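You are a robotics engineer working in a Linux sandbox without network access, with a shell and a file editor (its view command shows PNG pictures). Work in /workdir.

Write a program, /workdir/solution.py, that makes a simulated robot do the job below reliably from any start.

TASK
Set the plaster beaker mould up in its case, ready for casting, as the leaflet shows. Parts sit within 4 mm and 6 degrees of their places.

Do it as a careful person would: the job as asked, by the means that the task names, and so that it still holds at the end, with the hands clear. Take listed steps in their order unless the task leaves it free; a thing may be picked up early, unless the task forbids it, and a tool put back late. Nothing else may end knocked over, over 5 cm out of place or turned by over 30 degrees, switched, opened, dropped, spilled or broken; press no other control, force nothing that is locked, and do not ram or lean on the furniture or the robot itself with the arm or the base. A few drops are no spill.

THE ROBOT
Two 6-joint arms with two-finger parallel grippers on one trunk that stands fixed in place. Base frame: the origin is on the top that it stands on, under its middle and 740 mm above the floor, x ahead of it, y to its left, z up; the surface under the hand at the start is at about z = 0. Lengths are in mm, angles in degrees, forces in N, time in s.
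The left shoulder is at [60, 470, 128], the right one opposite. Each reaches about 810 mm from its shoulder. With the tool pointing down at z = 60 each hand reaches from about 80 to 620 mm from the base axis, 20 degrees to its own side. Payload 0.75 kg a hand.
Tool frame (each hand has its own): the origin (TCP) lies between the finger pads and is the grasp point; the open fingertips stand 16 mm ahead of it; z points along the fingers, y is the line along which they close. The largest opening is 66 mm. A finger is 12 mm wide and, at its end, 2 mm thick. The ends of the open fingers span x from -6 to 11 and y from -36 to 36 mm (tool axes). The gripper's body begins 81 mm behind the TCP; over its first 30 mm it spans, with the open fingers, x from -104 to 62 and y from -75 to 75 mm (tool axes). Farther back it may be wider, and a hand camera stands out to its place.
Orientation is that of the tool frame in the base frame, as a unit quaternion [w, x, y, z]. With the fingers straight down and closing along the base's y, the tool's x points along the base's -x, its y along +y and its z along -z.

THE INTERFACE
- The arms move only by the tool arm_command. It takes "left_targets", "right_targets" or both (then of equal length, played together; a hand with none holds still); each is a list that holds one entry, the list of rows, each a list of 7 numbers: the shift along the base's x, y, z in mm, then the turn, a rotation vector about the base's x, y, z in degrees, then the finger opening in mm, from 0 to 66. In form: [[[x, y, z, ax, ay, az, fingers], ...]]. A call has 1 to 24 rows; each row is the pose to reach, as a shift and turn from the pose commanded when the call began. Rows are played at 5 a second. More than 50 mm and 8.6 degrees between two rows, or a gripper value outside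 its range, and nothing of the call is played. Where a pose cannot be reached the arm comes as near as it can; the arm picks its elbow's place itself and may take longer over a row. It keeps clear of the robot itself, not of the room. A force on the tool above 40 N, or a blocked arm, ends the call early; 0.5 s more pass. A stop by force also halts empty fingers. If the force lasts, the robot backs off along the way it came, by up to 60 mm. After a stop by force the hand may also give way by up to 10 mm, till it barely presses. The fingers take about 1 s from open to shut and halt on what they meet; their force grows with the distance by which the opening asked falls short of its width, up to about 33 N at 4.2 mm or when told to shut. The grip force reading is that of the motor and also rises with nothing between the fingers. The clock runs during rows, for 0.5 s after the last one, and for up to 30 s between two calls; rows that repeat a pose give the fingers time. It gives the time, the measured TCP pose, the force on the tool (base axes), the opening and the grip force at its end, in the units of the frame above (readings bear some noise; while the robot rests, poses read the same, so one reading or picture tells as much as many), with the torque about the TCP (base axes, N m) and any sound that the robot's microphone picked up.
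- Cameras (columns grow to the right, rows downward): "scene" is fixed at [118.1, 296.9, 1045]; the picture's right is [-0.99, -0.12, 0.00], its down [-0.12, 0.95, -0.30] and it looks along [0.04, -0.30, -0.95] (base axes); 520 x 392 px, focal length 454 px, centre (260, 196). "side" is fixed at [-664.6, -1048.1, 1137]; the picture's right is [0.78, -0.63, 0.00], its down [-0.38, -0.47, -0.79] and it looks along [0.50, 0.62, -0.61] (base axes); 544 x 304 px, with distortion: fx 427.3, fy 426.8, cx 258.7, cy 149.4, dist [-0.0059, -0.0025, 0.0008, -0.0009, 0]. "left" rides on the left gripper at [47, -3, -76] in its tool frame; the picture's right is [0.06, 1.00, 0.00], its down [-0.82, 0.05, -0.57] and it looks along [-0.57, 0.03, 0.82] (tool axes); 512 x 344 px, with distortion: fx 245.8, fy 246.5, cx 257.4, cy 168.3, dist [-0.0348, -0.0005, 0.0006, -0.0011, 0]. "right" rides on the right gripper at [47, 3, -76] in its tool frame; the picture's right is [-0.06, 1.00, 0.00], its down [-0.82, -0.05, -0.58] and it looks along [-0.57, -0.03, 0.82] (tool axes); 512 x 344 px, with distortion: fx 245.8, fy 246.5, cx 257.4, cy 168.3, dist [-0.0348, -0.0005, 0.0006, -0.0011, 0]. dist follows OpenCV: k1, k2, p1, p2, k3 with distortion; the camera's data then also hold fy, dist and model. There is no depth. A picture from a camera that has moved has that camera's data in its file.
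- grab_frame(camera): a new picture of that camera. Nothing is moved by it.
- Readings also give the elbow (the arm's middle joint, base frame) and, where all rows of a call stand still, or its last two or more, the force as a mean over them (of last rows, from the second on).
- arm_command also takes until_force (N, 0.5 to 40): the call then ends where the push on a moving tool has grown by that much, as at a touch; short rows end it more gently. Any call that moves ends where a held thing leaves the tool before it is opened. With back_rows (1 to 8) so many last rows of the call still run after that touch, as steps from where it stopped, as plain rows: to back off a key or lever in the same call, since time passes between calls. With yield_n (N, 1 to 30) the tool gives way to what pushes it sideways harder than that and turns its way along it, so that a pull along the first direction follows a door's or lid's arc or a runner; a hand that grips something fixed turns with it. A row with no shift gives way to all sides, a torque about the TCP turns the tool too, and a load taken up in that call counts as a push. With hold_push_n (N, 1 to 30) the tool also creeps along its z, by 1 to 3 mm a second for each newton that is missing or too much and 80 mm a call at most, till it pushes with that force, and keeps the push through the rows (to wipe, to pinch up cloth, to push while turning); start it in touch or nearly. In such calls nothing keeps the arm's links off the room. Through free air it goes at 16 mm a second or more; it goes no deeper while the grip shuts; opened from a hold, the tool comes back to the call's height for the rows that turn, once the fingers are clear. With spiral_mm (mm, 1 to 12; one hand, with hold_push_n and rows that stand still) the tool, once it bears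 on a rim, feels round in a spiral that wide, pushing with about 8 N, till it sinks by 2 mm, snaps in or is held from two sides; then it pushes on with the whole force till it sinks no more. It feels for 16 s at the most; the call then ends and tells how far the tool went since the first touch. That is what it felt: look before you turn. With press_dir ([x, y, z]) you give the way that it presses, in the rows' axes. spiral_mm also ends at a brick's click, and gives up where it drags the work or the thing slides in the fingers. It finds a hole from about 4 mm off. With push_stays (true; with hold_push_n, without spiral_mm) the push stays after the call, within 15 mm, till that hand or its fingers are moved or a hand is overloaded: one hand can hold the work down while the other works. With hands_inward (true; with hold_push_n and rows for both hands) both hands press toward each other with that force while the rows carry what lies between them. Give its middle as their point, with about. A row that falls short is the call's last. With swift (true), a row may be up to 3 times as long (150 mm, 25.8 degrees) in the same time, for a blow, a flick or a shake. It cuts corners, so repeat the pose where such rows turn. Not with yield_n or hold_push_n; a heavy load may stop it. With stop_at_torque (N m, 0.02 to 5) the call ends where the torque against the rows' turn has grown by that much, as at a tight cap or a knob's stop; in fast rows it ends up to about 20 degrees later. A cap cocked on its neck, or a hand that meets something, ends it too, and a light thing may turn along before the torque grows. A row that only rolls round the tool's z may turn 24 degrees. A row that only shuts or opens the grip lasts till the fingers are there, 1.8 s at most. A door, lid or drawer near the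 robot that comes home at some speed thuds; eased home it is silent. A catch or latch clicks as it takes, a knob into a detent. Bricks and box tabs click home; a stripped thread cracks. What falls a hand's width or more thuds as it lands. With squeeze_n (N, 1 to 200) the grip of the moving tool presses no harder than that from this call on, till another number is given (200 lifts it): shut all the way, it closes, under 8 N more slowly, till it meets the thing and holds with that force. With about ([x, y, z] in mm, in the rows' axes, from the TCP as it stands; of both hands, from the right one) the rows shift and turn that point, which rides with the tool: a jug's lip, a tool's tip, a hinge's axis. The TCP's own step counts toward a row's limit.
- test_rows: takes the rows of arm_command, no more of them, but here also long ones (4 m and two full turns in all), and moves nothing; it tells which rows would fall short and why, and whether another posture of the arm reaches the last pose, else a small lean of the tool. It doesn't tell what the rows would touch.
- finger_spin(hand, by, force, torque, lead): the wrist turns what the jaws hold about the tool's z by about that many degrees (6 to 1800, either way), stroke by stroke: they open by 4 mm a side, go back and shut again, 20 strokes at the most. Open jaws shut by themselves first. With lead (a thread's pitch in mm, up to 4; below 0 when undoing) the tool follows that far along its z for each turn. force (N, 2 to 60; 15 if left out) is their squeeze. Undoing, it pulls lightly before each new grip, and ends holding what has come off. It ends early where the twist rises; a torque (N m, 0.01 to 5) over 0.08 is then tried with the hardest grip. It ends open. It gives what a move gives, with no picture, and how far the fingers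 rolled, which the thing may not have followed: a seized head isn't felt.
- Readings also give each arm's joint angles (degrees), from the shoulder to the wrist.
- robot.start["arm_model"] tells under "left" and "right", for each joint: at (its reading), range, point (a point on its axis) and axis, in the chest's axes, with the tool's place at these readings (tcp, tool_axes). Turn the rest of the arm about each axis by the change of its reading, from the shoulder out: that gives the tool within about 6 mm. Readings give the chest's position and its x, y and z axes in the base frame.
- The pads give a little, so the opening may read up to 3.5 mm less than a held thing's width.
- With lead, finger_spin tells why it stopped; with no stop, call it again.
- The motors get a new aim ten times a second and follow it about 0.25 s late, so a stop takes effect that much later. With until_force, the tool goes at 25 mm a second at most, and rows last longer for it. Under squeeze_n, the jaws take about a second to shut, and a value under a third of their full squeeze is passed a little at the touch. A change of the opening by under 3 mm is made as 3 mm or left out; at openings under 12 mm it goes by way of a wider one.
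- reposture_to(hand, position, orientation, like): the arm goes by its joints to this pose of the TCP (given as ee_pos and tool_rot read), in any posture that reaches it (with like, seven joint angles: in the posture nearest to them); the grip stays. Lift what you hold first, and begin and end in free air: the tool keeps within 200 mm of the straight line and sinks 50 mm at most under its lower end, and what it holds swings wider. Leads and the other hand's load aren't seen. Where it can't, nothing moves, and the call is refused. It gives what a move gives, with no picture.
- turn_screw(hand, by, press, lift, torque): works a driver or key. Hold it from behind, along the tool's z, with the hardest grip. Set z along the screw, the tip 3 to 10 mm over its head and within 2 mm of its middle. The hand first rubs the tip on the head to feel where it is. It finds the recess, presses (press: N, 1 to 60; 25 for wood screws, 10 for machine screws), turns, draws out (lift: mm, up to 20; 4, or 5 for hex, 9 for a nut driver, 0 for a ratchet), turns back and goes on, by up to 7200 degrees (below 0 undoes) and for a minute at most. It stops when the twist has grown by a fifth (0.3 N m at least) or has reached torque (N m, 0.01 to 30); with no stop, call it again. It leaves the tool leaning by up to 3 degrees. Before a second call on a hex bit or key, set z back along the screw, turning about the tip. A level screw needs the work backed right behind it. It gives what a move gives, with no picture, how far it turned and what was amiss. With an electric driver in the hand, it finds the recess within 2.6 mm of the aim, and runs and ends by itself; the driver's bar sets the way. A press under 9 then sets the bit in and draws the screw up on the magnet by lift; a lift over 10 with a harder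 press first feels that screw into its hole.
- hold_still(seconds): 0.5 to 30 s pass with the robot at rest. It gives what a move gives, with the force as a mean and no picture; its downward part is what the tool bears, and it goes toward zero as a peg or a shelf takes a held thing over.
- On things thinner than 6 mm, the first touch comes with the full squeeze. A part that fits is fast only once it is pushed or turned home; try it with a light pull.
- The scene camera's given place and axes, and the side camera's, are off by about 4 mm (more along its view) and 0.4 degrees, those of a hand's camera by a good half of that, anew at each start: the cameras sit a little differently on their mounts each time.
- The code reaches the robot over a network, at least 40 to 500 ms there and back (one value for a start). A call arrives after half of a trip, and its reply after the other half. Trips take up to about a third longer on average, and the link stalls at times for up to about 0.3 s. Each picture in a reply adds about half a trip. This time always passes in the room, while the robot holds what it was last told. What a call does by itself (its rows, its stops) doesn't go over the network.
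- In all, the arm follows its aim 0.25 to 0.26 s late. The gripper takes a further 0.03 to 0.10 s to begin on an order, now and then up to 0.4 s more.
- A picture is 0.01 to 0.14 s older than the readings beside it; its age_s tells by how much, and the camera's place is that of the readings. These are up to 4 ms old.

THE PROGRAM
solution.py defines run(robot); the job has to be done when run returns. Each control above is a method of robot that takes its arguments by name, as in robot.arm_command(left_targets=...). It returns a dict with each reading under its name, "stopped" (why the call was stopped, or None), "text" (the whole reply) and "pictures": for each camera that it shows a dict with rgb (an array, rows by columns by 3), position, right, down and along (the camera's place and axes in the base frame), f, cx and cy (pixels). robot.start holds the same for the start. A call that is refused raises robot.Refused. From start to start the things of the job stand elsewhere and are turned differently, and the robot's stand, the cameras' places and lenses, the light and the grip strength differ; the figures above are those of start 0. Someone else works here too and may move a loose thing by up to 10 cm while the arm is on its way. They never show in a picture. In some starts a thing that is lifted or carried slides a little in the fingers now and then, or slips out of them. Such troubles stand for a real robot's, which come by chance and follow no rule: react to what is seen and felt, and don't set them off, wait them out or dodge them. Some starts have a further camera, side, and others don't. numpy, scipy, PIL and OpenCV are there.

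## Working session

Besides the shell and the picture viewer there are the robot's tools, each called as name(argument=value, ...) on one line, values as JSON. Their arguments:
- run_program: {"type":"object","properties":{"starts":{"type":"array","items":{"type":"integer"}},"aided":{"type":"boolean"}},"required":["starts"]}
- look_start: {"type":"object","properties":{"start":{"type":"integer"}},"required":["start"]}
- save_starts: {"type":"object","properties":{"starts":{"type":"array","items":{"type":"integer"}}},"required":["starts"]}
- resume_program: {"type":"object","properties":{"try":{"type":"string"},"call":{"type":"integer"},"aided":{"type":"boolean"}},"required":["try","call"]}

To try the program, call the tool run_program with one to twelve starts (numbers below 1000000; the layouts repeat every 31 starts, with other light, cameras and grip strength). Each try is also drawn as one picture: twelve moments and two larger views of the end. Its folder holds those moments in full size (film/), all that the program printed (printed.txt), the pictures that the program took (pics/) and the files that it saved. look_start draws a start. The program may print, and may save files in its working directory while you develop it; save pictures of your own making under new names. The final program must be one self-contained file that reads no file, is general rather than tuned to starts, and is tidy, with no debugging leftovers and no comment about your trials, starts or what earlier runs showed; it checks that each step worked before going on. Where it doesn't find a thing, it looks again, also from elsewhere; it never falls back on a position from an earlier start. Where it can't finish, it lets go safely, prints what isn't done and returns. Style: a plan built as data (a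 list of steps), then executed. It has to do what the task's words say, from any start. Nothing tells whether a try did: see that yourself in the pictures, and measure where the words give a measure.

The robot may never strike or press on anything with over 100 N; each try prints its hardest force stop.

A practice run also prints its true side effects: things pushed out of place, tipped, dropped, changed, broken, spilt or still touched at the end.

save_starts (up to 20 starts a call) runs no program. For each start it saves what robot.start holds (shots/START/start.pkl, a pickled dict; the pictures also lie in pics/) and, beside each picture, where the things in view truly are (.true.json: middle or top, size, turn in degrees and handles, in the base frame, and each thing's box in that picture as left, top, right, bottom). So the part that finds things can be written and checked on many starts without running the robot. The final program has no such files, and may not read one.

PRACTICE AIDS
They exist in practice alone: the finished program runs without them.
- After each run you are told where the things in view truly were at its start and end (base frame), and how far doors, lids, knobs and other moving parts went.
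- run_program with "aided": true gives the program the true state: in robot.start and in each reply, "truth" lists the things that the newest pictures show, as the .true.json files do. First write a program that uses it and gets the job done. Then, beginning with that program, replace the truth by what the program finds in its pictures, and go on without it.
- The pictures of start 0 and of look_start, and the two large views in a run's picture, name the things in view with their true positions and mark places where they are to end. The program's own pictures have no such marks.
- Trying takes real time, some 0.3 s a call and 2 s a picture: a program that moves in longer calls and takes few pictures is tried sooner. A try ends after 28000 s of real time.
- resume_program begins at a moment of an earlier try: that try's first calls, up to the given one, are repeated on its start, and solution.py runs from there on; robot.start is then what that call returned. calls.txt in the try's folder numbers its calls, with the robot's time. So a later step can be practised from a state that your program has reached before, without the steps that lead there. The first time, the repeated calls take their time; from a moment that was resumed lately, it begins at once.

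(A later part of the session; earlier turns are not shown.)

```bash
cd /workdir && cat src/f_job.py
```

```text
# ---------------------------------------------------------------- the job

@dataclass(frozen=True, eq=False)
class Step:
    what: str
    kind: Kind
    seat: np.ndarray     # in the frame of the case, whose y points away from the robot


COLLAR_LEVEL = FLOOR + SIDE_HEIGHT
PLAN = [
    Step('the foot piece into the recess', FOOT, standing(0, 0, 0, FLOOR - PEG_HEIGHT)),
    Step('the near side piece into the case', SIDE, standing(0, 0, 0, FLOOR)),
    Step('the right side piece into the case', SIDE, standing(0, 0, 90, FLOOR)),
    Step('the far side piece into the case', SIDE, standing(0, 0, 180, FLOOR)),
    Step('the left side piece into the case', SIDE, standing(0, 0, 270, FLOOR)),
    Step('the near collar half onto the keys', COLLAR, standing(0, 0, 0, COLLAR_LEVEL)),
    Step('the far collar half onto the keys', COLLAR, standing(0, 0, 180, COLLAR_LEVEL)),
    Step('the band onto the shoulders', BAND, standing(0, 0, 0, FLOOR + SHOULDER_HEIGHT)),
    Step('the filling cup into the collar', CUP, standing(0, 0, 0, COLLAR_LEVEL + COLLAR_HEIGHT - SPIGOT_HEIGHT)),
]
SETBACKS_A_STEP, MOVES_A_STEP = 10, 8
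VIGOURS = (1, 1.3, 1.7, 1, 2.2, 0.6, 1.5)
SEARCH_POINTS = [(10, -240), (10, 240), (130, 0), (400, 0), *itertools.product((200, 430), (-400, -200, 200, 400))]


def sits_at(part, seat):
    """Whether a part in the case is at a seat, with a margin to the task's 4 mm and 6 degrees."""
    middle = part.kind.shape.middle
    error, period = inverse(seat) @ part.pose, part.kind.period or 1e-3
    twisted = (yaw_of(error) + period / 2) % period - period / 2
    return np.linalg.norm(carry(error, middle) - middle) < 3.2 and np.hypot(lean_of(error), twisted) < 4


class Job:
    def __init__(self, robot):
        self.robot, self.world = robot, World(robot.start)
        self.arms = [Arm(robot, self.world, side) for side in SHOULDERS]
        self.planner = Planner(self.world, self.arms)
        self.seated, self.overviews, self.watcher = {}, [], None
        self.started = self.calibrated = False

    # ---- seeing

    def snap(self, name):
        return self.world.take_in(name, self.robot.grab_frame(camera=name)['pictures'][name])

    def views(self, arm):
        """New views from an arm's camera and from a watching one."""
        return {looker.side: self.snap(looker.side) for looker in (arm, self.watcher) if looker}

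    def inspect(self, name, barred=()):
        """Gives a new view, after dropping from the world what is no longer there and looking for what is missing."""
        world, view = self.world, self.snap(name)
        matches = world.track(view, name)
        if name == 'scene' and matches[world.case].bad:
            world.loosen(world.case, ON_TABLE * (30, 30, 1, 1, 1, 8))
            matches = world.track(view, name, world.case)
        elif name != 'scene' and matches[world.case].samples > 150 and matches[world.case].sharp < 0.55:
            world.doubt(world.hands[name])
            matches = world.track(view, name)
        for thing, match in matches.items():
            if match.bad and (name == 'scene' or match.samples > 80) and not thing.parent and thing is not world.case:
                world.forget(thing)
        if world.missing:
            world.find_missing(view, name, barred)
            world.track(view, name)
        return view

    def survey(self):
        """Finds everything: from above, and with the hands' cameras what is hidden there or in doubt."""
        world = self.world
        self.overviews.append(self.inspect('scene', barred=[part.last_seen for part in world.lost]))
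        for part in world.lost:
            self.look_closely(part, world.suspect_spot(self.overviews, part))
        likeliest = sorted(SEARCH_POINTS, key=lambda point: -world.unexplained(self.overviews[-1], point))
        for x, y in [part.last_seen for part in world.lost] + likeliest if world.missing else ():
            arm = self.arms[0 if y > 0 else 1]
            if self.reach(arm, [joints for _, joints in self.planner.viewpoints(arm, (x, y, 30), 200)]):
                self.inspect(arm.side)
                self.travel(arm, PARKED[arm.side])
            if not world.missing:
                break
        if world.missing:
            self.inspect('scene')
        for part in world.lost:
            if not self.look_closely(part, world.case.middle[:2]):
                self.look_closely(part, part.last_seen)
        if world.missing:
            raise Setback('not found: ' + ', '.join(thing.kind.name for thing in world.missing))

    def look_closely(self, part, point):
        """Looks for a lost part round a point, from several sides; tells whether it was found."""
        for arm in self.arms[::1 if point[1] > 0 else -1]:
            sightings = []
            for joints in self.planner.round_about(arm, (*point, 40), 190):
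                if self.reach(arm, [joints]):
                    view = self.snap(arm.side)
                    self.world.track(view, arm.side)
                    sightings.append(self.world.sighting(view, arm.side))
            self.world.find_closely(sightings, part, point)
            self.withdraw()
            if part.pose is not None:
                return True
        return False

    def calibrate(self):
        """Each hand looks at the case from several sides, which shows the errors of its arm."""
        for arm in self.arms:
            for joints in self.planner.round_about(arm, carry(self.world.case.place, (0, 0, RIM)), 170):
                if self.reach(arm, [joints]):
                    self.inspect(arm.side)
            self.travel(arm, PARKED[arm.side])
        self.calibrated = True

    def check_free(self, arm, part):
        """Looks whether a part that no hand holds is where it is thought to be, and after a loss which way up."""
        world, views, freedom = self.world, self.views(arm), np.ones(6) if part.parent else ON_TABLE
        if not world.refit(views, part, [freedom, 4 * freedom]).good:
            world.forget(part)
            raise Setback(f'the {part.kind.name} is not where it was')
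        if part.last_seen and part.kind is COLLAR and world.mixed_up(views[arm.side], arm.side, part):
            world.put(part, part.parent, part.turned_over)
            raise Setback(f'the {part.kind.name} is the other way up')

    def check_held(self, arm, strict=True):
        """Looks how the load sits in the fingers now."""
        world, part = self.world, arm.load
        if not arm.gripping:
            raise Setback(f'the {part.kind.name} is not in the fingers')
        spreads, pivot = np.outer((1, 3, 7), IN_FINGERS), arm.hand.place @ FINGER_TIP
        if world.refit(self.views(arm), part, spreads, pivot).sharp < 0.33 and strict:
            raise Setback(f'the {part.kind.name} sits oddly in the fingers')

    # ---- moving

    def reach(self, arm, postures):
        """Takes an arm to the first of some postures to which it has a clear way; tells whether there is one."""
        for joints in postures[:6]:
            stops = self.planner.route(arm, joints)
            if stops:
                arm.swing(stops)
                return True
        return False

    def travel(self, arm, joints):
        if not self.reach(arm, [joints]):
            raise Setback(f'the {arm.side} arm has no clear way')

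    def watch(self, transfer):
        """Posts the idle hand where its camera sees the seat, if it can get to such a place."""
        idle = next(arm for arm in self.arms if arm is not transfer.arm)
        if self.reach(idle, self.planner.watchpoints(idle, transfer)):
            self.watcher = idle

    def pick(self, transfer):
        arm, part, grip = transfer.arm, transfer.part, transfer.grip
        handling, tip = HANDLING[part.kind], FINGER_TIP[:3, 3]
        self.planner.tried.append(transfer)
        arm.opening = opening_for(transfer.width)
        self.travel(arm, arm.hand.joints_for(above(part.kind, part.place, grip, 30)))
        self.check_free(arm, part)
        arm.slide([above(part.kind, part.place, grip, 8)])
        self.check_free(arm, part)
        arm.trim(above(part.kind, part.place, grip, 8), tip, 1.5)
        deeper = 0.0
        for repeat in range(4):
            arm.slide([shift(z=-deeper) @ part.place @ grip], pace=8, learn=False)
            short = -arm.miss(part.place @ grip, tip)[2]
            if not 2 < abs(short) < 7:
                break
            if repeat:
                deeper += 0.6 * short
        if short > 4:
            raise Setback(f'the fingers do not get round the {part.kind.name}')
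        arm.trim(part.place @ grip, tip, 0.8)
        arm.set_fingers(0, squeeze_n=handling.squeeze)
        lift = handling.way_in.approach[-1][2] + 10 if part.parent else 25
        self.world.put(part, arm.hand, part.place)
        self.world.loosen(part, (0.4, 0.4, 0.1, 1.3, 0.5, 1), part.place @ shift(*part.kind.base.mean(0)))
        arm.load, arm.width = part, transfer.width
        arm.lift(lift)
        self.check_held(arm)

    def scoop_up(self, part, scoop):
        """The fingertip feels for the table, and goes under the piece in low hops, as it would stick if it pressed."""
        arm = scoop.arm
        self.planner.scooped.append((part, arm, scoop.steepness))
        arm.opening = WIDEST
        self.travel(arm, arm.hand.joints_for(scoop.stops[0]))
        self.check_free(arm, part)
        scoop = replace(scoop, source=part.place)
        _, before, _, around = scoop.stops
        for _ in range(2):
            arm.slide([shift(z=-4) @ before], pace=8, learn=False)
        felt = -arm.miss(before, FINGER_TIP[:3, 3])[2]
        arm.sweep([shift(z=felt + rise) @ scoop.tool(ahead=ahead) for ahead, rise in HOPS])
        steep = max(scoop.steepness - 3, 48)
        arm.sweep([scoop.tool(share * (steep - 8), 6 + 4 * share) for share in eased(16)])
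        arm.set_fingers(42)
        arm.slide([scoop.tool(steep, 10, 26, 42), around], pace=4, learn=False)
        arm.set_fingers(0, squeeze_n=HANDLING[SIDE].squeeze)
        self.world.put(part, arm.hand, arm.hand.place @ scoop.held)
        self.world.loosen(part, 3 * IN_FINGERS, arm.hand.place)
        arm.load, arm.width = part, HANDLING[SIDE].width
        arm.lift(30)
        self.check_held(arm, strict=False)

    def push(self, part, shove):
        arm = shove.arm
        arm.opening = shove.opening
        self.travel(arm, arm.hand.joints_for(shove.tools[0]))
        arm.slide(shove.tools[1:2], learn=False)
        (arm.rub if shove.pressing else arm.sweep)(shove.tools[1:])
        self.world.put(part, None, shove.move @ part.place)
        self.withdraw()
        self.world.forget(part)

    def work_free(self, parts):
        """Of some parts that no hand can grip, scoops one up and stands it on the table, or shoves one into the open."""
        for part in parts:
            if scoop := self.planner.scoop(part, part.place):
                self.scoop_up(part, scoop)
                return self.place(self.planner.way_down(scoop.arm))
        for part in parts:
            if shove := bottom_of(part.kind, part.place) < 10 and self.planner.shove(part):
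                return self.push(part, shove)
        raise Setback(f'no hand can get at the {parts[0].kind.name}')

    def lower(self, transfer, stops, vigour, bias):
        """Takes the load down through some stops, and looks where it has got to."""
        shifts = swaying(transfer.offsets.mean(0), np.multiply(stops, (vigour, vigour, 1, vigour)) + (*bias, 0, 0))
        transfer.arm.steer([transfer.tool(offset) for offset in shifts], transfer.lead)
        self.check_held(transfer.arm, strict=bool(transfer.bed))

    def sink(self, transfer, vigour, bias):
        """Lowers the load into its seat; tells whether it got there, or stopped or tipped on something."""
        *stages, last = transfer.way_in.stages
        for stops in stages:
            self.lower(transfer, stops, vigour, bias)
            if transfer.offsets[:, 2].max() > stops[-1][2] + 5.5 or transfer.lean > 3:
                return False
        self.lower(transfer, last, vigour, bias)
        if 1.6 < transfer.offsets[:, 2].mean() < 6 and transfer.lean < 3:
            self.lower(transfer, [(0, 0, -5, 1.2)], vigour, bias)
        return transfer.offsets[:, 2].mean() < 2.4

    def place(self, transfer):
        """Sets the load down. Where it catches and tips, the next try keeps toward its low side.

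        A part that has been lost before, and does not go in at all, is taken to be upside down.
        """
        arm, part, approach = transfer.arm, transfer.part, transfer.way_in.approach
        self.travel(arm, arm.hand.joints_for(transfer.tool(approach[0])))
        if arm.gripping:
            self.watch(transfer)
        self.check_held(arm, strict=bool(transfer.bed))
        bias, leeway = np.zeros(2), 1 if transfer.bed else 3
        for vigour in VIGOURS:
            arm.slide([transfer.tool(offset) for offset in approach[1:]])
            self.check_held(arm, strict=bool(transfer.bed))
            miss = arm.miss(transfer.tool(approach[-1]), transfer.lead) / leeway
            if np.hypot(*miss[:2]) < 4 and miss[2] < 6 and np.linalg.norm(miss[3:]) < 2:
                arm.trim(transfer.tool(approach[-1]), transfer.lead, 0.8 * leeway)
                if self.sink(transfer, vigour, bias) or not transfer.bed:
                    return self.release(transfer)
                bias = 0.5 * bias + np.clip(20 * (inverse(transfer.goal()) @ part.place)[:2, 2], -1, 1)
            arm.lift(approach[-2][2] + 4 - transfer.offsets[:, 2].min())
        if part.last_seen and part.kind in TWO_FACED and transfer.bed:
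            self.world.put(part, arm.hand, part.turned_over)
            part.last_seen = None
        raise Setback(f'the {part.kind.name} does not go into its place')

    def release(self, transfer):
        arm, part, world = transfer.arm, transfer.part, self.world
        arm.set_fingers(arm.hand.opening + 12)
        arm.load = None
        world.put(part, transfer.bed, transfer.goal())
        for thing in world.known:
            if transfer.bed and transfer.bed in (thing, thing.parent):
                world.loosen(thing, (0.6, 0.6, 0.05, 0.05, 0.05, 0.3))
        arm.lift(top_of(part.kind, part.place) + 30 - (arm.hand.place @ FINGER_TIP)[2, 3])
        self.check_free(arm, part)

    def withdraw(self):
        """Leaves both hands empty and parked, whatever they were at."""
        self.watcher = None
        for arm in sorted(self.arms, key=lambda arm: bool(arm.load)):
            if arm.load and not arm.gripping:
                arm.set_fingers(max(arm.hand.opening, arm.width) + 12)
                self.world.forget(arm.load)
                arm.load = None
            if abs(arm.hand.joints - PARKED[arm.side]).max() > 5:
                arm.lift(min(190 - arm.hand.place[2, 3], 64))
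                if arm.load:
                    self.place(self.planner.way_down(arm))
                    return self.withdraw()
                self.travel(arm, PARKED[arm.side])

    def let_go(self):
        """Lowers whatever is still held onto what lies under it, and opens the hand."""
        for arm in self.arms:
            if arm.load:
                arm.slide([shift(z=-self.planner.room_below(arm)) @ arm.hand.place], learn=False)
                arm.set_fingers(arm.hand.opening + 12)
                self.world.put(arm.load, None, arm.load.place)
                arm.load = None
            arm.lift(80)

    def start(self):
        """Learns how the hands' cameras sit, and takes the arms out of the view from above."""
        for arm in self.arms:
            self.world.fit_fingers(self.world.take_in(arm.side, self.robot.start['pictures'][arm.side]), arm.side)
            arm.anchor()
            arm.swing(raised(arm.side, arm.hand.joints, 350, 420)[1:] + [PARKED[arm.side]])
        self.started = True

    def candidates(self, step):
        """The parts to choose from for a step: one that is astray in the case comes first, and a fallen one last."""
        parts = [thing for thing in self.world.known if thing.kind is step.kind and thing not in self.seated.values()]
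        return [part for part in parts if part.parent] or [part for part in parts if part.upright] or parts

    def attempt(self, step):
        """Brings a part to the step's seat, by way of the table if one arm cannot do it alone."""
        if not self.started:
            self.start()
        if not self.calibrated:
            self.withdraw()
            self.survey()
            self.calibrate()
        for _ in range(MOVES_A_STEP):
            self.withdraw()
            self.survey()
            parts = self.candidates(step)
            if doubted := next((part for part in self.world.known if part.doubtful), None):
                self.world.forget(doubted)
                self.look_closely(doubted, doubted.last_seen)
            elif transfer := self.planner.transfer(parts, step.seat):
                self.pick(transfer)
                self.place(transfer)
                if transfer.bed and sits_at(transfer.part, step.seat):
                    self.seated[step] = transfer.part
                    return
            else:
                self.work_free(parts)
        raise Setback(f'the {step.kind.name} does not stay in its place')

    def persist(self, action, *arguments):
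        """Tries an action again after each setback; tells whether it came to its end."""
        for _ in range(SETBACKS_A_STEP):
            try:
                action(*arguments)
                return True
            except (Setback, self.robot.Refused) as trouble:
                print(f'Setback: {trouble}')
        return False


def run(robot):
    job = Job(robot)
    for step in PLAN:
        if not job.persist(job.attempt, step):
            break
    if not job.persist(job.withdraw):
        job.persist(job.let_go)
    for step in PLAN:
        print('Done:' if step in job.seated else 'NOT done:', step.what)
```

```bash
cd /workdir && cat src/e_planning.py | head -300
```

```text
# ---------------------------------------------------------------- choosing grips and ways

@dataclass(frozen=True, eq=False)
class WayIn:
    """A part's way to a seat, in shifts from that seat."""
    approach: list       # from where it hovers to where it is about to enter
    stages: list         # each a list of stops (x, y, z, sway on the way there); it is looked at after each stage


@dataclass(frozen=True, eq=False)
class Handling:
    """How a kind of part is held and set in."""
    grips: list          # x, y and z of the fingertips on the part, and the turn of the hand
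    width: float         # of the part between the fingers
    squeeze: float
    way_in: WayIn
    hollow: bool = False  # one finger lies in a hollow


def round_grips(height):
    return [(0, 0, height, yaw) for yaw in range(0, 360, 30)]


def grips_about(points, axis, widths):
    """Poses of the tool from all sides on some points of a part, each with the width between the fingers.

    The widths are given by the turn, about an axis, of the line along which the fingers close.
    """
    return [(shift(*point) @ turn(axis, roll) @ turn('y', pitch) @ shift(z=4) @ inverse(FINGER_TIP), width)
            for point in points for roll, width in widths.items() for pitch in range(0, 360, 15)]


TILTS = (0, 8, -8, 16, -16, 24, -24, 32, -32, 40, -40)
HOME = (0, 0, -2, 0)
HANDLING = {
    FOOT: Handling(round_grips(11), 49, 200, WayIn([(0, 0, 60), (0, 0, 14)], [[(0, 0, 10, 0), (0, 0, -2, 1.3)]])),
    # A side piece keeps inward to pass the case's rim, and then outward to pass the foot piece.
    SIDE: Handling([(0, -41, 55, yaw) for yaw in (0, 180)], 22.5, 200,
                   WayIn([(0, -20, 62), (0, -2, 53), (0, 0, 42)],
                         [[(0, 2.5, 38, 0), (0, 2.5, 22.5, 2.4)], [(0, -2, 17, 0), (0, -2, 7, 0.8), HOME]]),
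                   hollow=True),
    COLLAR: Handling([(0, -34, 7, yaw) for yaw in (0, 180)], 27.3, 200,
                     WayIn([(0, -12, 42), (0, -1, 26), (0, -0.2, 12)], [[(0, 0, 7, 0), (0, 0, -2, 0.8)]]), hollow=True),
    BAND: Handling([(x, 0, 13, yaw) for x in (-70, 70) for yaw in (0, 180)], 13, 200,
                   WayIn([(0, 0, 70), (0, 0, 50)], [[(0, 0, 32, 1.8)], [(0, 0, 23, 0), (0, 0, 11, 1.2), HOME]])),
    CUP: Handling(round_grips(28), 54, 12, WayIn([(0, 0, 42), (0, 0, 19)], [[(0, 0, 6, 1.3), HOME]])),
}


def grips_for(kind):
    """The tool's poses on an upright part.

    The tool tilts about a point between its tips and the part's top, so that the fingers stay in the middle.
    """
    grips = []
    for tilt, (x, y, z, yaw) in itertools.product(TILTS, HANDLING[kind].grips):
        aside = -0.5 * (kind.top[0, 2] - z) * np.tan(tilt * RADIAN) * HANDLING[kind].hollow
        grips.append(standing(x, y, yaw, z) @ DOWN @ shift(-aside) @ turn('y', tilt) @ inverse(FINGER_TIP))
    return grips


TURNING_GRIPS = {
    FOOT: grips_about([(0, 0, 14.5)], 'z', dict.fromkeys(range(0, 360, 30), 49)),
    CUP: grips_about([(0, 0, 33)], 'z', dict.fromkeys(range(0, 360, 30), 54)),
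    COLLAR: grips_about([(x, -23.75, 12) for x in (-34, 34)], 'x', {0: 47.5, 90: 24, 180: 47.5, 270: 24}),
    SIDE: [(shift(z=rise) @ grip, HANDLING[SIDE].width) for rise in (0, 8, 16) for grip in grips_for(SIDE)],
    BAND: [(grip, HANDLING[BAND].width) for grip in grips_for(BAND)],
}
ONTO_TABLE = WayIn([(0, 0, 45), (0, 0, 12)], [[HOME]])
STEEPNESSES = (38, 45, 55)
HOPS = [(min(0.75 * row - 18, 6), 2 * np.sin(45 * row * RADIAN) - 0.5) for row in range(1, 36)]   # ahead, rise
SHOVES = [(length, length * curve) for length in (40, 70, 110, 160) for curve in (0, 0.25, -0.25, 0.5, -0.5)]
WATCHING = [(-40, 170), (-28, 180), (-55, 190), (-35, 230), (-52, 250), (-20, 260), (-45, 320)]   # tilt, distance
CELLS = sorted((cell for cell in itertools.product(range(80, 440, 30), range(-330, 331, 30))
                if from_shoulders(cell)[0] > 230), key=lambda cell: from_shoulders(cell)[1])
OWN_BASE = Obstacles([(Shape(turned([(100, -128), (100, -48)], count=16)), np.eye(4))]
                     + [(shape, np.eye(4)) for shape in ARM_BASE[3:4]])
PARKED = {side: joints_for(side, shift(250, y, 300) @ DOWN) for side, y in (('left', 500), ('right', -500))}


@dataclass(frozen=True, eq=False)
class Transfer:
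    """One arm's taking of a part to a seat, which is given in the frame of its bed or of the base."""
    arm: Arm
    part: Thing
    grip: np.ndarray     # the tool's pose in the part's frame
    width: float
    bed: Thing
    seat: np.ndarray
    way_in: WayIn

    def goal(self, offset=(0, 0, 0)):
        return self.bed.place @ self.seat @ shift(*offset) if self.bed else shift(*offset) @ self.seat

    def tool(self, offset=(0, 0, 0)):
        """Where the tool must be to hold the part, as it now sits in the fingers, at a shift from its seat."""
        return self.goal(offset) @ inverse(self.part.pose)

    @property
    def lead(self):
        """The middle of the held part's bottom, in the tool's frame."""
        return carry(self.part.pose, self.part.kind.base.mean(0) * (1, 1, 0))

    @property
    def offsets(self):
        """The shifts from the seat of some points round the part's bottom."""
        shifts = carry(self.part.place, self.part.kind.base) - carry(self.goal(), self.part.kind.base)
        return shifts @ self.goal()[:3, :3] if self.bed else shifts

    @property
    def lean(self):
        return lean_of(self.part.place @ inverse(self.goal()))


def swaying(start, stops):
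    """Shifts, a row apart, that lead through stops. Toward a stop with a sway they go slowly, and circle."""
    shifts = []
    for *stop, sway in stops:
        count = 2 + int(abs(stop[2] - start[2]) / (0.55 if sway else 3))
        radii = sway * np.minimum(np.minimum(np.arange(count) + 1, np.arange(count)[::-1]) / 3, 1)
        shifts += list(np.linspace(start, stop, count + 1)[1:] + ring(arc(radii[:, None], 45, 45 * count, count), 0))
        start = stop
    return shifts


def above(kind, pose, grip, height):
    """The tool at a grip on a part, drawn up along its pads till the fingertips are this high over the part."""
    tool = pose @ grip
    up = (0, 0, 1) - tool[2, 1] * tool[:3, 1]
    top = (carry(pose, kind.shape.corners) - (tool @ FINGER_TIP)[:3, 3]) @ unit(up)
    return shift(*unit(up) * (top.max() + height)) @ tool


@dataclass(frozen=True, eq=False)
class Scoop:
    """A way of taking up a lying side piece, which is too wide for the fingers.

    The slanted, open hand slides one fingertip under the top end, raises that end till
    the piece is as steep as the fingers, and then goes on round its wall.
    """
    arm: Arm
    source: np.ndarray   # the pose of the lying piece
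    steepness: float
    tilt: float
    yaw: float

    @property
    def on_its_back(self):
        return self.source[2, 1] > 0

    def raised(self, angle):
        """The pose of the piece when it is tipped up on its bottom edge."""
        hinge = shift(y=-51.7 if self.on_its_back else -18.1)
        return self.source @ hinge @ turn('x', -angle if self.on_its_back else angle) @ inverse(hinge)

    def tool(self, angle=0.0, ahead=0.0, depth=0.0, opening=WIDEST):
        """The tool's pose with the piece tipped up on the lower finger, moved ahead and deeper along the piece."""
        end, lip = self.raised(self.steepness), (0, -47.5 if self.on_its_back else -32.3, SIDE_HEIGHT)
        tool = pose_from(end[:3, :3], (0, 0, 0)) @ shift(y=opening / 2 * (1 if self.on_its_back else -1))
        tool = tool @ turn('z', self.yaw) @ DOWN @ turn('y', self.tilt) @ inverse(FINGER_TIP)
        sunk = carry(self.source, lip)[2] + min(carry(pose, shape.corners)[:, 2].min()
                                                for shape, pose in gripper_solids(tool, opening)[:2])
        forward = -unit(self.source[:3, 2] * (1, 1, 0))
        return shift(*carry(self.raised(angle), lip) + ahead * forward - (sunk / end[2, 2] + depth) * end[:3, 2]) @ tool

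    @property
    def held(self):
        """About the pose of the piece in the tool's frame, once it is gripped."""
        return inverse(self.tool(self.steepness, 0, 22, 17)) @ self.raised(self.steepness)

    @property
    def stops(self):
        """Over the table before the piece, on the table, under the piece, and round its wall."""
        return [shift(z=50) @ self.tool(ahead=-18), self.tool(ahead=-18), self.tool(ahead=6),
                self.tool(self.steepness - 5, 10, 26, 42)]


@dataclass(frozen=True, eq=False)
class Shove:
    """A move of a part over the table: pushed at an edge by both fingers, or dragged by pressing on its top."""
    arm: Arm
    opening: float
    tools: list
    move: np.ndarray     # of the part, in the base frame
    pressing: bool = False


def along_arc(frame, length, bend):
    """The moves, a row apart, that take a frame ahead along its x while turning it."""
    count = int(length / 7)
    step = turn('z', bend / count / 2) @ shift(length / count) @ turn('z', bend / count / 2)
    return [frame @ np.linalg.matrix_power(step, k) @ inverse(frame) for k in range(count + 1)]


def lies_flat(kind, pose):
    """Whether this is a side piece that lies more or less on its back or its face."""
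    return kind is SIDE and abs(pose[2, 1]) > 0.9


def opening_for(width):
    return min(width + 15, WIDEST)


def strain(hand, tools, opening=WIDEST):
    """A cost that grows as the joints near their limits, or the hand its arm's base; infinite beyond them."""
    cost = 0.0
    for tool in tools:
        joints = hand.joints_for(tool)
        room, gap = np.minimum(joints - JOINTS_LOW, JOINTS_HIGH - joints), np.inf
        if room.min() > 4 and from_shoulders(tool[:3, 3])[0] < 280:
            gap = OWN_BASE.gap(gripper_solids(shift(*-SHOULDERS[hand.side]) @ tool_at(hand.side, joints), opening))
        if room.min() < 4 or gap < 9:
            return np.inf
        cost = max(cost, 4 * (ramp(-room / (10, 10, 25, 10, 10, 12), -1, 0) ** 2).sum() + 0.7 * max(24 - gap, 0))
    return cost


def nearness(gap):
    """A cost that grows as the hand comes near to something."""
    return np.inf if gap < 2.5 else 12 * max(1 - gap / 22, 0) ** 2


def slanting(kind, pose, grip):
    """A cost for the slant of the hand on a part that rests at some pose; infinite if it cannot be held so."""
    tool = pose @ grip
    if tool[2, 2] > -0.4 or abs(tool[2, 1]) > (0.2 if settled(kind, pose) else 0.9):
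        return np.inf
    gap = Obstacles([TABLE, (kind.shape, pose)]).gap(gripper_solids(tool, 0)[2:])
    return ((180 - lean_of(tool)) / 35) ** 2 + 4 * tool[2, 1] ** 2 + nearness(gap - 5)


def gaze(point, yaw, tilt, distance):
    """A pose of the tool from which its camera has a point in the free half of its picture."""
    return shift(*point) @ turn('z', yaw) @ DOWN @ turn('y', tilt) @ shift(40, 0, -distance)


def raised(side, joints, height, radius):
    """Two postures that draw the wrist up to a height over the shoulder, and then in to a radius.

    Where the arm's length draws the wrist inward as it rises, the hand leans out to stay over its place.
    """
    frames = joint_frames(side, joints)
    plane, (out, _, level) = frames[0], (inverse(frames[0]) @ frames[3])[:3, 3]
    hand, height = shift(-out, 0, -level) @ inverse(plane) @ frames[-1], max(height, level)
    reach = min(out, np.sqrt(max(585, np.hypot(out, level)) ** 2 - height ** 2))
    tools = [shift(reach, 0, height) @ turn('y', (reach - out) / (HAND_LENGTH + 40) / RADIAN) @ hand,
             shift(min(radius, reach), 0, height) @ hand]
    return [np.clip(joints_for(side, plane @ tool), JOINTS_LOW + 2, JOINTS_HIGH - 2) for tool in tools]


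class Planner:
    def __init__(self, world, arms):
        self.world, self.arms = world, arms
        self.tried, self.scooped = [], []

    def obstacles(self, arm, without=(), table=False):
        things = [thing for thing in self.world.known if thing not in without and thing.parent is not arm.hand]
        others = [solid for other in self.arms if other is not arm for solid in other.hand.solids()]
        own_base, case = SHOULDERS[arm.side], self.world.case
        if case in things and any(map(self.world.in_pocket, without)):
            things.remove(case)
            others += self.world.case_walls
        fixtures = [solid for solid in FIXTURES if not np.array_equal(solid[1][:3, 3], own_base)]
        return Obstacles([(thing.kind.shape, thing.place) for thing in things] + others + fixtures + [TABLE] * table)

    @staticmethod
    def body(arm, joints, opening=None):
        """The hand with its forearm and its load."""
        solids = arm.hand.solids(joints, opening)[:-len(UPPER_ARM)]
        if arm.load:
            solids.append((arm.load.kind.shape, arm.hand.frames(joints)[-1] @ arm.load.pose))
        return solids

    def route(self, arm, goal):
        """Stops in joint space that lead to a posture, clear of everything; None if there are none.

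        Where the hand has no room to turn on the direct way, the arm first swings to point straight ahead.
        """
        obstacles, start = self.obstacles(arm, table=True), arm.hand.joints
        ends = [(arm.hand.frames(joints)[-1][:3, 3], obstacles.gap(self.body(arm, joints))) for joints in (start, goal)]

        def spare(joints):
            at = arm.hand.frames(joints)[-1][:3, 3]
            needed = min([30] + [gap - 3 + 0.2 * np.linalg.norm(at - end) for end, gap in ends])
            return obstacles.gap(self.body(arm, joints)) - needed

        best = (-12, None)
        for detour, radius, height in itertools.product((False, True), (600, 380), (0, 200, 250, 300, 350, 400)):
            if best[0] >= (-6 if detour else 0):
                break
            up, down = (raised(arm.side, joints, height, radius) for joints in (start, goal))
            ahead = [np.r_[0, joints[1:]] for joints in (up[-1], down[-1]) if detour]
            stops = [start, *up, *ahead, *down[::-1], goal]
            worst = np.inf
            for joints in (joints for a, b in zip(stops, stops[1:])
                           for joints in np.linspace(a, b, 2 + int(abs(b - a).max() / 3))):
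                worst = min(worst, spare(joints))
                if worst <= best[0]:
                    break
            else:
```

```bash
cd /workdir && cat src/e_planning.py | tail -n +301
```

```text
                best = (worst, stops[1:])
        return best[1]

    def viewpoints(self, arm, point, distance):
        """Postures from which a hand sees a point, the easiest first, each with the turn of the hand."""
        obstacles, found = self.obstacles(arm, table=True), []
        for tilt, yaw in itertools.product((0, -15, 15, -30, 30), range(0, 360, 30)):
            tool = gaze(point, yaw, tilt, distance)
            cost = strain(arm.hand, [tool]) + (tilt / 20) ** 2
            if cost < np.inf and tool[2, 3] > 145:
                joints = arm.hand.joints_for(tool)
                if obstacles.gap(self.body(arm, joints)) > 40:
                    found.append((cost, yaw, joints))
        return [(yaw, joints) for _, yaw, joints in sorted(found, key=first)]

    def round_about(self, arm, point, distance):
        """Up to four postures from which a hand sees a point from different sides, in the order of its wrist's roll."""
        chosen = {}
        for yaw, joints in self.viewpoints(arm, point, distance):
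            if all(abs((yaw - other + 180) % 360 - 180) >= 60 for other in chosen):
                chosen[yaw] = joints
        return sorted(list(chosen.values())[:4], key=itemgetter(5))

    def watchpoints(self, watcher, transfer):
        """Postures from which the idle hand sees the part enter its seat, out of the other's way; the best first."""
        arm, part, approach = transfer.arm, transfer.part, transfer.way_in.approach
        tools = [transfer.tool(offset) for offset in [(0, 0, 0), (0, 0, 100), approach[0], approach[-1]]]
        busy = [arm.hand.solids(arm.hand.joints_for(tool)) for tool in tools]
        others = [(thing.kind.shape, thing.place) for thing in self.world.known if thing is not part]
        worker, room = Obstacles(sum(busy, [])), self.obstacles(watcher, table=True)
        probes = carry(transfer.goal(approach[-1]), along_outline(part.kind.base, 30)[0])
        found = []
        for (tilt, distance), yaw in itertools.product(WATCHING, range(0, 360, 15)):
            tool = gaze(probes.mean(0) + (0, 0, 12), yaw, tilt, distance)
            cost = strain(watcher.hand, [tool])
            if cost < 2:
                joints = watcher.hand.joints_for(tool)
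                body = self.body(watcher, joints)
                if room.gap(body) > 30 and worker.gap(body) > 45:
                    eye = inverse(tool @ self.world.cameras[watcher.side].pose)
                    blockers = Blockers([(shape, eye @ pose) for shape, pose in others + busy[-1]])
                    found.append((blockers.hide(carry(eye, probes)).mean() + 0.1 * cost + distance / 250, joints))
        return [joints for _, joints in sorted(found, key=first)]

    def _crowding(self, transfer, source):
        """A cost for how near the hand comes to other things where it takes the part and leaves it."""
        arm, part, grip = transfer.arm, transfer.part, transfer.grip
        mould = [thing for thing in self.world.known if self.world.case in (thing, thing.parent)]
        opening = opening_for(transfer.width)
        gaps = []
        for bed, tool in ((part.parent, source @ grip), (part.parent, above(part.kind, source, grip, 30)),
                          (transfer.bed, transfer.goal() @ grip)):
            body = self.body(arm, arm.hand.joints_for(tool), opening)
            gaps.append(self.obstacles(arm, [part] + mould * bool(bed)).gap(body))
        neighbours = [(SIDE.shape, thing.place) for thing in mould if thing.kind is SIDE and thing is not part]
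        if transfer.bed and part.kind is SIDE and neighbours and Obstacles(neighbours).gap(body) < -1:
            return np.inf
        return nearness(min(gaps))

    def _staleness(self, arm, part, grip):
        """A cost for taking a part in a way that has been tried before."""
        return sum(0.7 + 2 * np.allclose(old.grip, grip) for old in self.tried if (old.arm, old.part) == (arm, part))

    def _cheapest(self, sources, bed, seat, way_in):
        """The best transfer to a seat of one of some parts, each given with its pose, and its cost."""
        options = []
        for arm, (part, source) in itertools.product(self.arms, sources):
            kind, width = part.kind, HANDLING[part.kind].width
            for grip in grips_for(kind):
                slant = 180 - lean_of(grip)
                cost = (slant / (12 if HANDLING[kind].hollow else 16)) ** 2 + self._staleness(arm, part, grip)
                cost += strain(arm.hand, [source @ grip, above(kind, source, grip, 30)], opening_for(width))
                for like in kind.like_turns if cost < np.inf else ():
                    transfer = Transfer(arm, part, grip, width, bed, seat @ like, way_in)
                    hover, goal = transfer.goal(way_in.approach[0]), transfer.goal()
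                    tools = [hover @ grip, goal @ grip, above(kind, goal, grip, 30)]
                    options.append((cost + strain(arm.hand, tools), transfer, source))
        best = np.inf, None
        for cost, transfer, source in sorted(options, key=first):
            if cost >= best[0]:
                break
            best = min(best, (cost + self._crowding(transfer, source), transfer), key=first)
        return best

    def free_spots(self, part, rest, cells=CELLS):
        """Poses on the table, well clear of everything; by default those in the middle of both arms' reach first."""
        obstacles = Obstacles(self.world.room([part]))
        for (x, y), yaw in itertools.product(cells, range(0, rest.period or 1, 45)):
            pose = standing(x, y, yaw) @ rest.pose
            if obstacles.gap([(part.kind.shape, pose)]) > 28:
                yield pose

    def _awkwardness(self, arm, part, pose, grip, width):
        """A cost for taking or leaving a part with some grip at a pose on the table."""
        cost = slanting(part.kind, pose, grip)
        tools = [pose @ grip, above(part.kind, pose, grip, 30)] if cost < np.inf else []
        cost += strain(arm.hand, tools, opening_for(width))
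        if cost == np.inf:
            return cost
        bodies = [arm.hand.solids(arm.hand.joints_for(tool), opening_for(width)) for tool in tools]
        return cost + nearness(self.obstacles(arm, [part]).gap(sum(bodies, [])))

    def way_down(self, arm):
        """A transfer of an arm's load to a free spot on the table, upright if that can be."""
        part, grip = arm.load, inverse(arm.load.pose)
        for rest in RESTS[part.kind]:
            for spot, like in itertools.product(self.free_spots(part, rest), part.kind.like_turns):
                if self._awkwardness(arm, part, spot @ like, grip, arm.width) < 5:
                    return Transfer(arm, part, grip, arm.width, None, spot @ like, ONTO_TABLE)
        raise Setback(f'there is no room to set the {part.kind.name} down')

    def _takings(self, part, pose, rest):
        """The cost, arm, grip and width of the ways of taking a part at a pose so that it can be left in a rest."""
        kind = part.kind
        for grip, width in TURNING_GRIPS[kind]:
            if slanting(kind, pose, grip) < 8 and any(slanting(kind, rest.pose @ like, grip) < 8
                                                      for like in kind.like_turns):
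                for arm in self.arms:
                    cost = self._awkwardness(arm, part, pose, grip, width)
                    if cost < 14:
                        yield cost + self._staleness(arm, part, grip), arm, grip, width

    def _turning(self, part):
        """A transfer that leaves a part upright on a free spot, or else where it can be turned upright next."""
        rests, cells = RESTS[part.kind], sorted(CELLS, key=lambda cell: np.hypot(*(cell - part.middle[:2])))
        for rank, rest in enumerate(rests):
            takings, best = sorted(self._takings(part, part.place, rest), key=first)[:16], (np.inf, None)
            for count, spot in enumerate(self.free_spots(part, rest, cells) if takings else ()):
                if best[0] < 7 + count / 12 or count > 400:
                    break
                ways = [(cost + self._awkwardness(arm, part, spot @ like, grip, width),
                         Transfer(arm, part, grip, width, None, spot @ like, ONTO_TABLE))
                        for cost, arm, grip, width in takings for like in part.kind.like_turns]
                cost, transfer = min(ways, key=first)
                if rank and cost < best[0]:
                    onward = [way[0] for better in rests[:rank] for way in self._takings(part, transfer.seat, better)]
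                    cost += min(onward, default=np.inf)
                best = min(best, (cost, transfer), key=first)
            if best[1]:
                return best[1]

    def room_below(self, arm):
        """How far an arm can go straight down before it or its load touches something."""
        obstacles = self.obstacles(arm, table=True)
        for depth in itertools.count(0, 2):
            joints = arm.hand.joints_for(shift(z=-depth - 2) @ arm.hand.place)
            if not within_limits(joints, 1) or obstacles.gap(self.body(arm, joints)) < -2:
                return depth

    def scoop(self, part, source, room=4):
        """The best way of scooping up a side piece that lies at this pose; None if there is none."""
        if not lies_flat(part.kind, source) or bottom_of(SIDE, source) > 10:
            return None
        options = []
        for arm, steepness, tilt, yaw in itertools.product(self.arms, STEEPNESSES, TILTS, (0, 180)):
            scoop = Scoop(arm, source, steepness, tilt, yaw)
            cost = (tilt / 16) ** 2 + abs(steepness - 45) / 8 + 2 * self.scooped.count((part, arm, steepness))
            options.append((cost + strain(arm.hand, scoop.stops), scoop))
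        for cost, scoop in sorted(options, key=first):
            if cost == np.inf:
                return None
            arm, obstacles = scoop.arm, self.obstacles(scoop.arm, [part])
            bodies = [self.body(arm, arm.hand.joints_for(tool), WIDEST) for tool in scoop.stops]
            if all(obstacles.gap(body) > room and Obstacles([TABLE]).gap(body[2:]) > 8 for body in bodies):
                return scoop

    def _pushing(self, part, frame, moves):
        """Shoves that make these moves of a part, from behind a frame on the table under it."""
        piece, opening = Obstacles([(part.kind.shape, part.place)]), WIDEST if part.kind in (SIDE, BAND) else 20
        for tilt, yaw, arm in itertools.product((0, 15, -15, 30, -30), (0, 180), self.arms):
            tool = frame @ standing(-110, 0, yaw, 8) @ DOWN @ turn('y', tilt) @ inverse(FINGER_TIP)
            for _ in range(3):
                tool = shift(*frame[:3, 0] * piece.gap(gripper_solids(tool, opening)[:2])) @ tool
            start = shift(*-9 * frame[:3, 0]) @ tool
            tools = [shift(z=top_of(part.kind, part.place) + 20) @ start, start]
            tools += [move @ tool for move in moves] + [moves[-1] @ start]
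            yield Shove(arm, opening, tools, moves[-1])

    def _dragging(self, part, moves):
        """Shoves that make these moves of a lying side piece, with the fingertips on the middle of its wall."""
        spot = max(carry(part.place, [(0, -51.7, 40), (0, -28.5, 40)]), key=itemgetter(2))
        for tilt, yaw, arm in itertools.product((0, 15, -15, 30, -30), range(0, 360, 30), self.arms):
            tool = shift(*spot) @ turn('z', yaw) @ DOWN @ turn('y', tilt) @ inverse(FINGER_TIP)
            yield Shove(arm, 12, [shift(z=35) @ tool] + [move @ tool for move in moves], moves[-1], pressing=True)

    def _first_clear(self, part, shoves):
        """The first of some shoves that its arm can make without touching anything else, or None."""
        obstacles = {arm: self.obstacles(arm, [part]) for arm in self.arms}
        for shove in shoves:
            arm = shove.arm
            bodies = (self.body(arm, arm.hand.joints_for(tool), shove.opening) for tool in shove.tools)
            if strain(arm.hand, shove.tools) < 5 and all(obstacles[arm].gap(body) > 4 for body in bodies):
                return shove

    def shove(self, part):
        """A shove after which a lying side piece can be scooped up, or else one that takes a part into the open."""
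        obstacles, best = Obstacles(self.world.room([part])), (-np.inf, None)
        for (length, bend), heading in itertools.product(SHOVES, range(0, 360, 30)):
            frame = standing(*part.middle[:2], yaw_of(part.place) + heading)
            moves = along_arc(frame, length, bend)
            gaps = [obstacles.gap([(part.kind.shape, move @ part.place)]) for move in moves]
            x, y, _ = carry(moves[-1], part.middle)
            inland = min(x - 30, 560 - x, 520 - abs(y))
            drags = self._dragging(part, moves) if lies_flat(part.kind, part.place) and not bend else ()
            pushes = self._pushing(part, frame, moves) if heading % 90 == 0 else ()
            free = inland > 0 and min(gaps) > min(gaps[0], 8) - 4
            shove = free and self._first_clear(part, itertools.chain(drags, pushes))
            if shove and self.scoop(part, moves[-1] @ part.place, 12):
                return shove
            if shove and min(gaps[-1], inland) > best[0]:
                best = min(gaps[-1], inland), shove
        return best[1]

    def _toward(self, parts, seat):
        """The best transfer, with its cost, straight to a seat in the case or to where the other arm takes over."""
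        case, way_in = self.world.case, HANDLING[parts[0].kind].way_in
        sources = [(part, part.place) for part in parts]
        best = self._cheapest(sources, case, seat, way_in)
        for spot in itertools.islice(self.free_spots(parts[0], RESTS[parts[0].kind][0]), 60):
            if best[0] < 7 or best[1] and self.world.in_pocket(best[1].part):
                break
            onward = 4 + self._cheapest([(parts[0], spot)], case, seat, way_in)[0]
            if onward < best[0]:
                cost, relay = self._cheapest(sources, None, spot, ONTO_TABLE)
                best = min(best, (cost + onward, relay), key=first)
        return best

    def transfer(self, parts, seat):
        """The next transfer toward a seat, or None. A fallen part, or one by an arm's base, is first put right."""
        part = parts[0]
        cost, transfer = self._toward(parts, seat) if part.upright else (np.inf, None)
        if cost > 8 and from_shoulders(part.middle)[0] < 200 and part.kind not in (SIDE, BAND):
            transfer = self._turning(part) or transfer
        return transfer or next(filter(None, map(self._turning, parts)), None)
```

```bash
cd /workdir && cat src/d_motion.py; ls runs/040_start75/*.pkl runs/040_start74/*.pkl runs/040_start77/*.pkl | tr '\n' ' '
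```

```text
# ---------------------------------------------------------------- moving an arm

WIDEST = 66


class Arm:
    """Brings an arm's joints to rest at wanted readings.

    Friction leaves each joint behind its command, by an amount that depends on the way it
    last turned. The commands lead by that lag, and the lag is learnt from every free move.
    """

    def __init__(self, robot, world, side):
        self.robot, self.world, self.side, self.hand = robot, world, side, world.hands[side]
        self.learnt = np.zeros((2, 6))
        self.command, self.opening = self.hand.joints, WIDEST
        self.load, self.width = None, None

    @property
    def gripping(self):
        """Whether the fingers stand about as far apart as the load is wide."""
        return 0.55 * self.width < self.hand.opening < self.width + 8

    def lags(self, joints):
        """Reading less command, for joints that rise (first row) and for joints that fall."""
        frames = joint_frames(self.side, joints)
        elbow, wrist = ((inverse(frames[0]) @ frames[k])[0, 3] for k in (2, 3))
        sag = (0.75 * elbow + 1.25 * wrist) / 102 - 6
        return self.learnt + [[-0.12, 0.12 + 0.08 * sag, -0.12, -0.07, -0.16, -0.12],
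                              [0.11, 2.15 + 0.25 * sag, 0.85, 0.12, 0.25, 0.18]]

    def anchor(self):
        """Gives the arm a known command, the one that holds it where it is."""
        self.command = np.clip(self.hand.joints - self.lags(self.hand.joints).mean(0), JOINTS_LOW, JOINTS_HIGH)
        tool = tool_at(self.side, self.command)
        x, y, z, w = Rotation.from_matrix(tool[:3, :3]).as_quat().tolist()
        self.world.read(self.robot.reposture_to(hand=self.side, position=tool[:3, 3].tolist(),
                                                orientation=[w, x, y, z]))

    def _step(self, start, end):
        start, end = tool_at(self.side, start), tool_at(self.side, end)
        return np.r_[end[:3, 3] - start[:3, 3], to_twist(end @ inverse(start))[3:]]

    def play(self, commands, **options):
        """Plays joint commands, one a row, with more rows where a step would be too long."""
        rows = [self.command]
        for command in commands:
            step = self._step(rows[-1], command)
            count = 1 + int(max(np.linalg.norm(step[:3]) / 42, np.linalg.norm(step[3:]) / 7.4))
            rows += list(np.linspace(rows[-1], command, count + 1)[1:])
        for k in range(1, len(rows), 24):
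            batch = rows[k:k + 24]
            targets = [[*self._step(self.command, row).tolist(), float(self.opening)] for row in batch]
            reply = self.robot.arm_command(**{f'{self.side}_targets': [targets]}, **options)
            self.world.read(reply)
            self.command = batch[-1]
            if reply['stopped'] or 'out of reach' in reply['text']:
                self.anchor()
                raise Setback(reply['stopped'] or f'the {self.side} arm fell short')

    def follow(self, path, learn=True, **options):
        """Goes through a list of joint readings, and then rests every joint in the middle of its friction."""
        commands, at, command = [], self.hand.joints, self.command
        way = travelled = np.zeros(6)
        for joints in path:
            heading = np.where(abs(joints - at) > 0.015, np.sign(joints - at), 0)
            rising, falling = self.lags(joints)
            lag = np.where(heading > 0, rising, falling)
            if not commands:
                command = np.where(heading, 0.25 * command + 0.75 * (at - lag), command)
                commands.append(command)
            command = np.where(heading, joints - lag, command)
            travelled = np.where(heading * way < 0, 0, travelled) + abs(heading * (joints - at))
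            way, at = np.where(heading, heading, way), np.where(heading, joints, at)
            commands.append(command)
        self.play(commands + [command, command, np.where(way, at - self.lags(at).mean(0), command)], **options)
        if learn:
            missed = np.clip(self.hand.joints - at, -1, 1) * (travelled > 0.4)
            self.learnt += missed * np.where([way > 0, way < 0], 0.5, 0.25)

    def swing(self, stops):
        """Goes by its joints from stop to stop, slowing at each."""
        path, at = [], self.hand.joints
        for stop in stops:
            length = max(np.linalg.norm(self._step(at, stop)[:3]) / 22, abs(stop - at).max() / 4.2)
            path += [at + (stop - at) * share for share in eased(length)]
            at = stop
        self.follow(path)

    def _checked(self, path):
        if not all(within_limits(joints, 0.5) for joints in path):
            raise Setback(f'the {self.side} arm cannot reach that far')
        return path

    def slide(self, tools, pace=12, learn=True):
        """Takes the tool in straight lines through some true poses, by about this many mm a row."""
        path, at = [], self.hand.place
        for tool in tools:
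            twist = to_twist(inverse(at) @ tool)
            length = max(np.linalg.norm(twist[:3]) / pace, np.linalg.norm(twist[3:]) / 3)
            path += [self.hand.joints_for(at @ from_twist(twist * share)) for share in eased(length)]
            at = tool
        self.follow(self._checked(path), learn)

    def sweep(self, tools):
        """Takes the tool through true poses, one a row."""
        self.follow(self._checked([self.hand.joints_for(tool) for tool in tools]), learn=False)

    def rub(self, tools):
        """Takes the tool through true poses, one a row, while it presses down."""
        path = self._checked([self.hand.joints_for(tool) for tool in tools[:1] * 8 + tools])
        self.follow(path, learn=False, hold_push_n=10, press_dir=[0, 0, -1])
        self.anchor()

    def lift(self, height):
        """Raises the tool by this much, or as far as the arm reaches."""
        for rise in np.arange(height, 0, -8):
            if within_limits(self.hand.joints_for(shift(z=rise) @ self.hand.place), 3):
                return self.slide([shift(z=rise) @ self.hand.place])

    def miss(self, tool, point, joints=None):
        """The shift of a point given in the tool's frame, and the turn, that are lacking to a pose."""
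        at = self.hand.place if joints is None else self.hand.frames(joints)[-1]
        return np.r_[carry(tool, point) - carry(at, point), to_twist(tool @ inverse(at))[3:]]

    def _trimmed(self, joints, tool, point):
        """The posture with a point of the tool brought over its place, by the joints that have little friction."""
        fine, frames = np.eye(6)[:, [0, 3, 4, 5]], self.hand.frames(joints)
        weights = np.diag(1 / np.array([0.15, 0.15, 5, 0.7, 0.7, 0.2]))
        gain = adjoint(shift(*-carry(frames[-1], point))) @ joint_twists(frames) @ fine
        return joints + fine @ np.linalg.lstsq(weights @ gain, weights @ self.miss(tool, point, joints), rcond=None)[0]

    def trim(self, tool, point, near):
        """Brings a point of the tool this near to the upright through its place at a pose."""
        for _ in range(3):
            miss = self.miss(tool, point)
            if np.hypot(*miss[:2]) < near and abs(miss[5]) < near:
                break
            self.follow([self._trimmed(self.hand.joints, tool, point)], learn=False)

    def steer(self, tools, point):
        """Leads a point of the tool through poses, one a row, that differ mainly in their height."""
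        levels = [self.hand.joints_for(shift(z=self.miss(tool, point)[2]) @ self.hand.place) for tool in tools]
        path = [self._trimmed(joints, tool, point) for joints, tool in zip(levels, tools)]
        self.follow(self._checked(path), learn=False)

    def set_fingers(self, opening, **options):
        self.opening = min(opening, WIDEST)
        self.play([self.command] * 7, **options)


def eased(length):
    """Shares of a way that start and end slowly, a few more than its length in rows."""
    if length < 1e-3:
        return []
    return (1 - np.cos(np.linspace(0, np.pi, 2 + int(length + min(length, 2))))[1:]) / 2


runs/040_start74/rec.pkl runs/040_start74/snap006.pkl runs/040_start74/snap032.pkl runs/040_start74/snap051.pkl runs/040_start74/snap072.pkl runs/040_start74/snap192.pkl runs/040_start74/snap204.pkl runs/040_start74/snap240.pkl runs/040_start74/snap272.pkl runs/040_start74/snap279.pkl runs/040_start74/snap321.pkl runs/040_start74/snap338.pkl runs/040_start74/snap353.pkl runs/040_start74/snap395.pkl runs/040_start74/snap431.pkl runs/040_start74/snap469.pkl runs/040_start74/snap488.pkl runs/040_start74/snap501.pkl runs/040_start74/snap502.pkl runs/040_start74/snap503.pkl runs/040_start74/snap504.pkl runs/040_start74/snap505.pkl runs/040_start75/rec.pkl runs/040_start75/snap004.pkl runs/040_start75/snap026.pkl runs/040_start75/snap061.pkl runs/040_start75/snap103.pkl runs/040_start75/snap122.pkl runs/040_start75/snap134.pkl runs/040_start75/snap152.pkl runs/040_start75/snap166.pkl runs/040_start75/snap198.pkl runs/040_start75/snap239.pkl runs/040_start75/snap276.pkl runs/040_start75/snap297.pkl runs/040_start75/snap310.pkl runs/040_start75/snap345.pkl runs/040_start75/snap362.pkl runs/040_start75/snap376.pkl runs/040_start75/snap411.pkl runs/040_start75/snap460.pkl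 runs/040_start75/snap461.pkl runs/040_start75/snap462.pkl runs/040_start75/snap463.pkl runs/040_start75/snap464.pkl runs/040_start75/snap465.pkl runs/040_start75/snap466.pkl runs/040_start77/rec.pkl runs/040_start77/snap006.pkl runs/040_start77/snap035.pkl runs/040_start77/snap070.pkl runs/040_start77/snap124.pkl runs/040_start77/snap144.pkl runs/040_start77/snap157.pkl runs/040_start77/snap189.pkl runs/040_start77/snap233.pkl runs/040_start77/snap251.pkl runs/040_start77/snap298.pkl runs/040_start77/snap311.pkl runs/040_start77/snap332.pkl runs/040_start77/snap344.pkl runs/040_start77/snap379.pkl runs/040_start77/snap399.pkl runs/040_start77/snap414.pkl 
```

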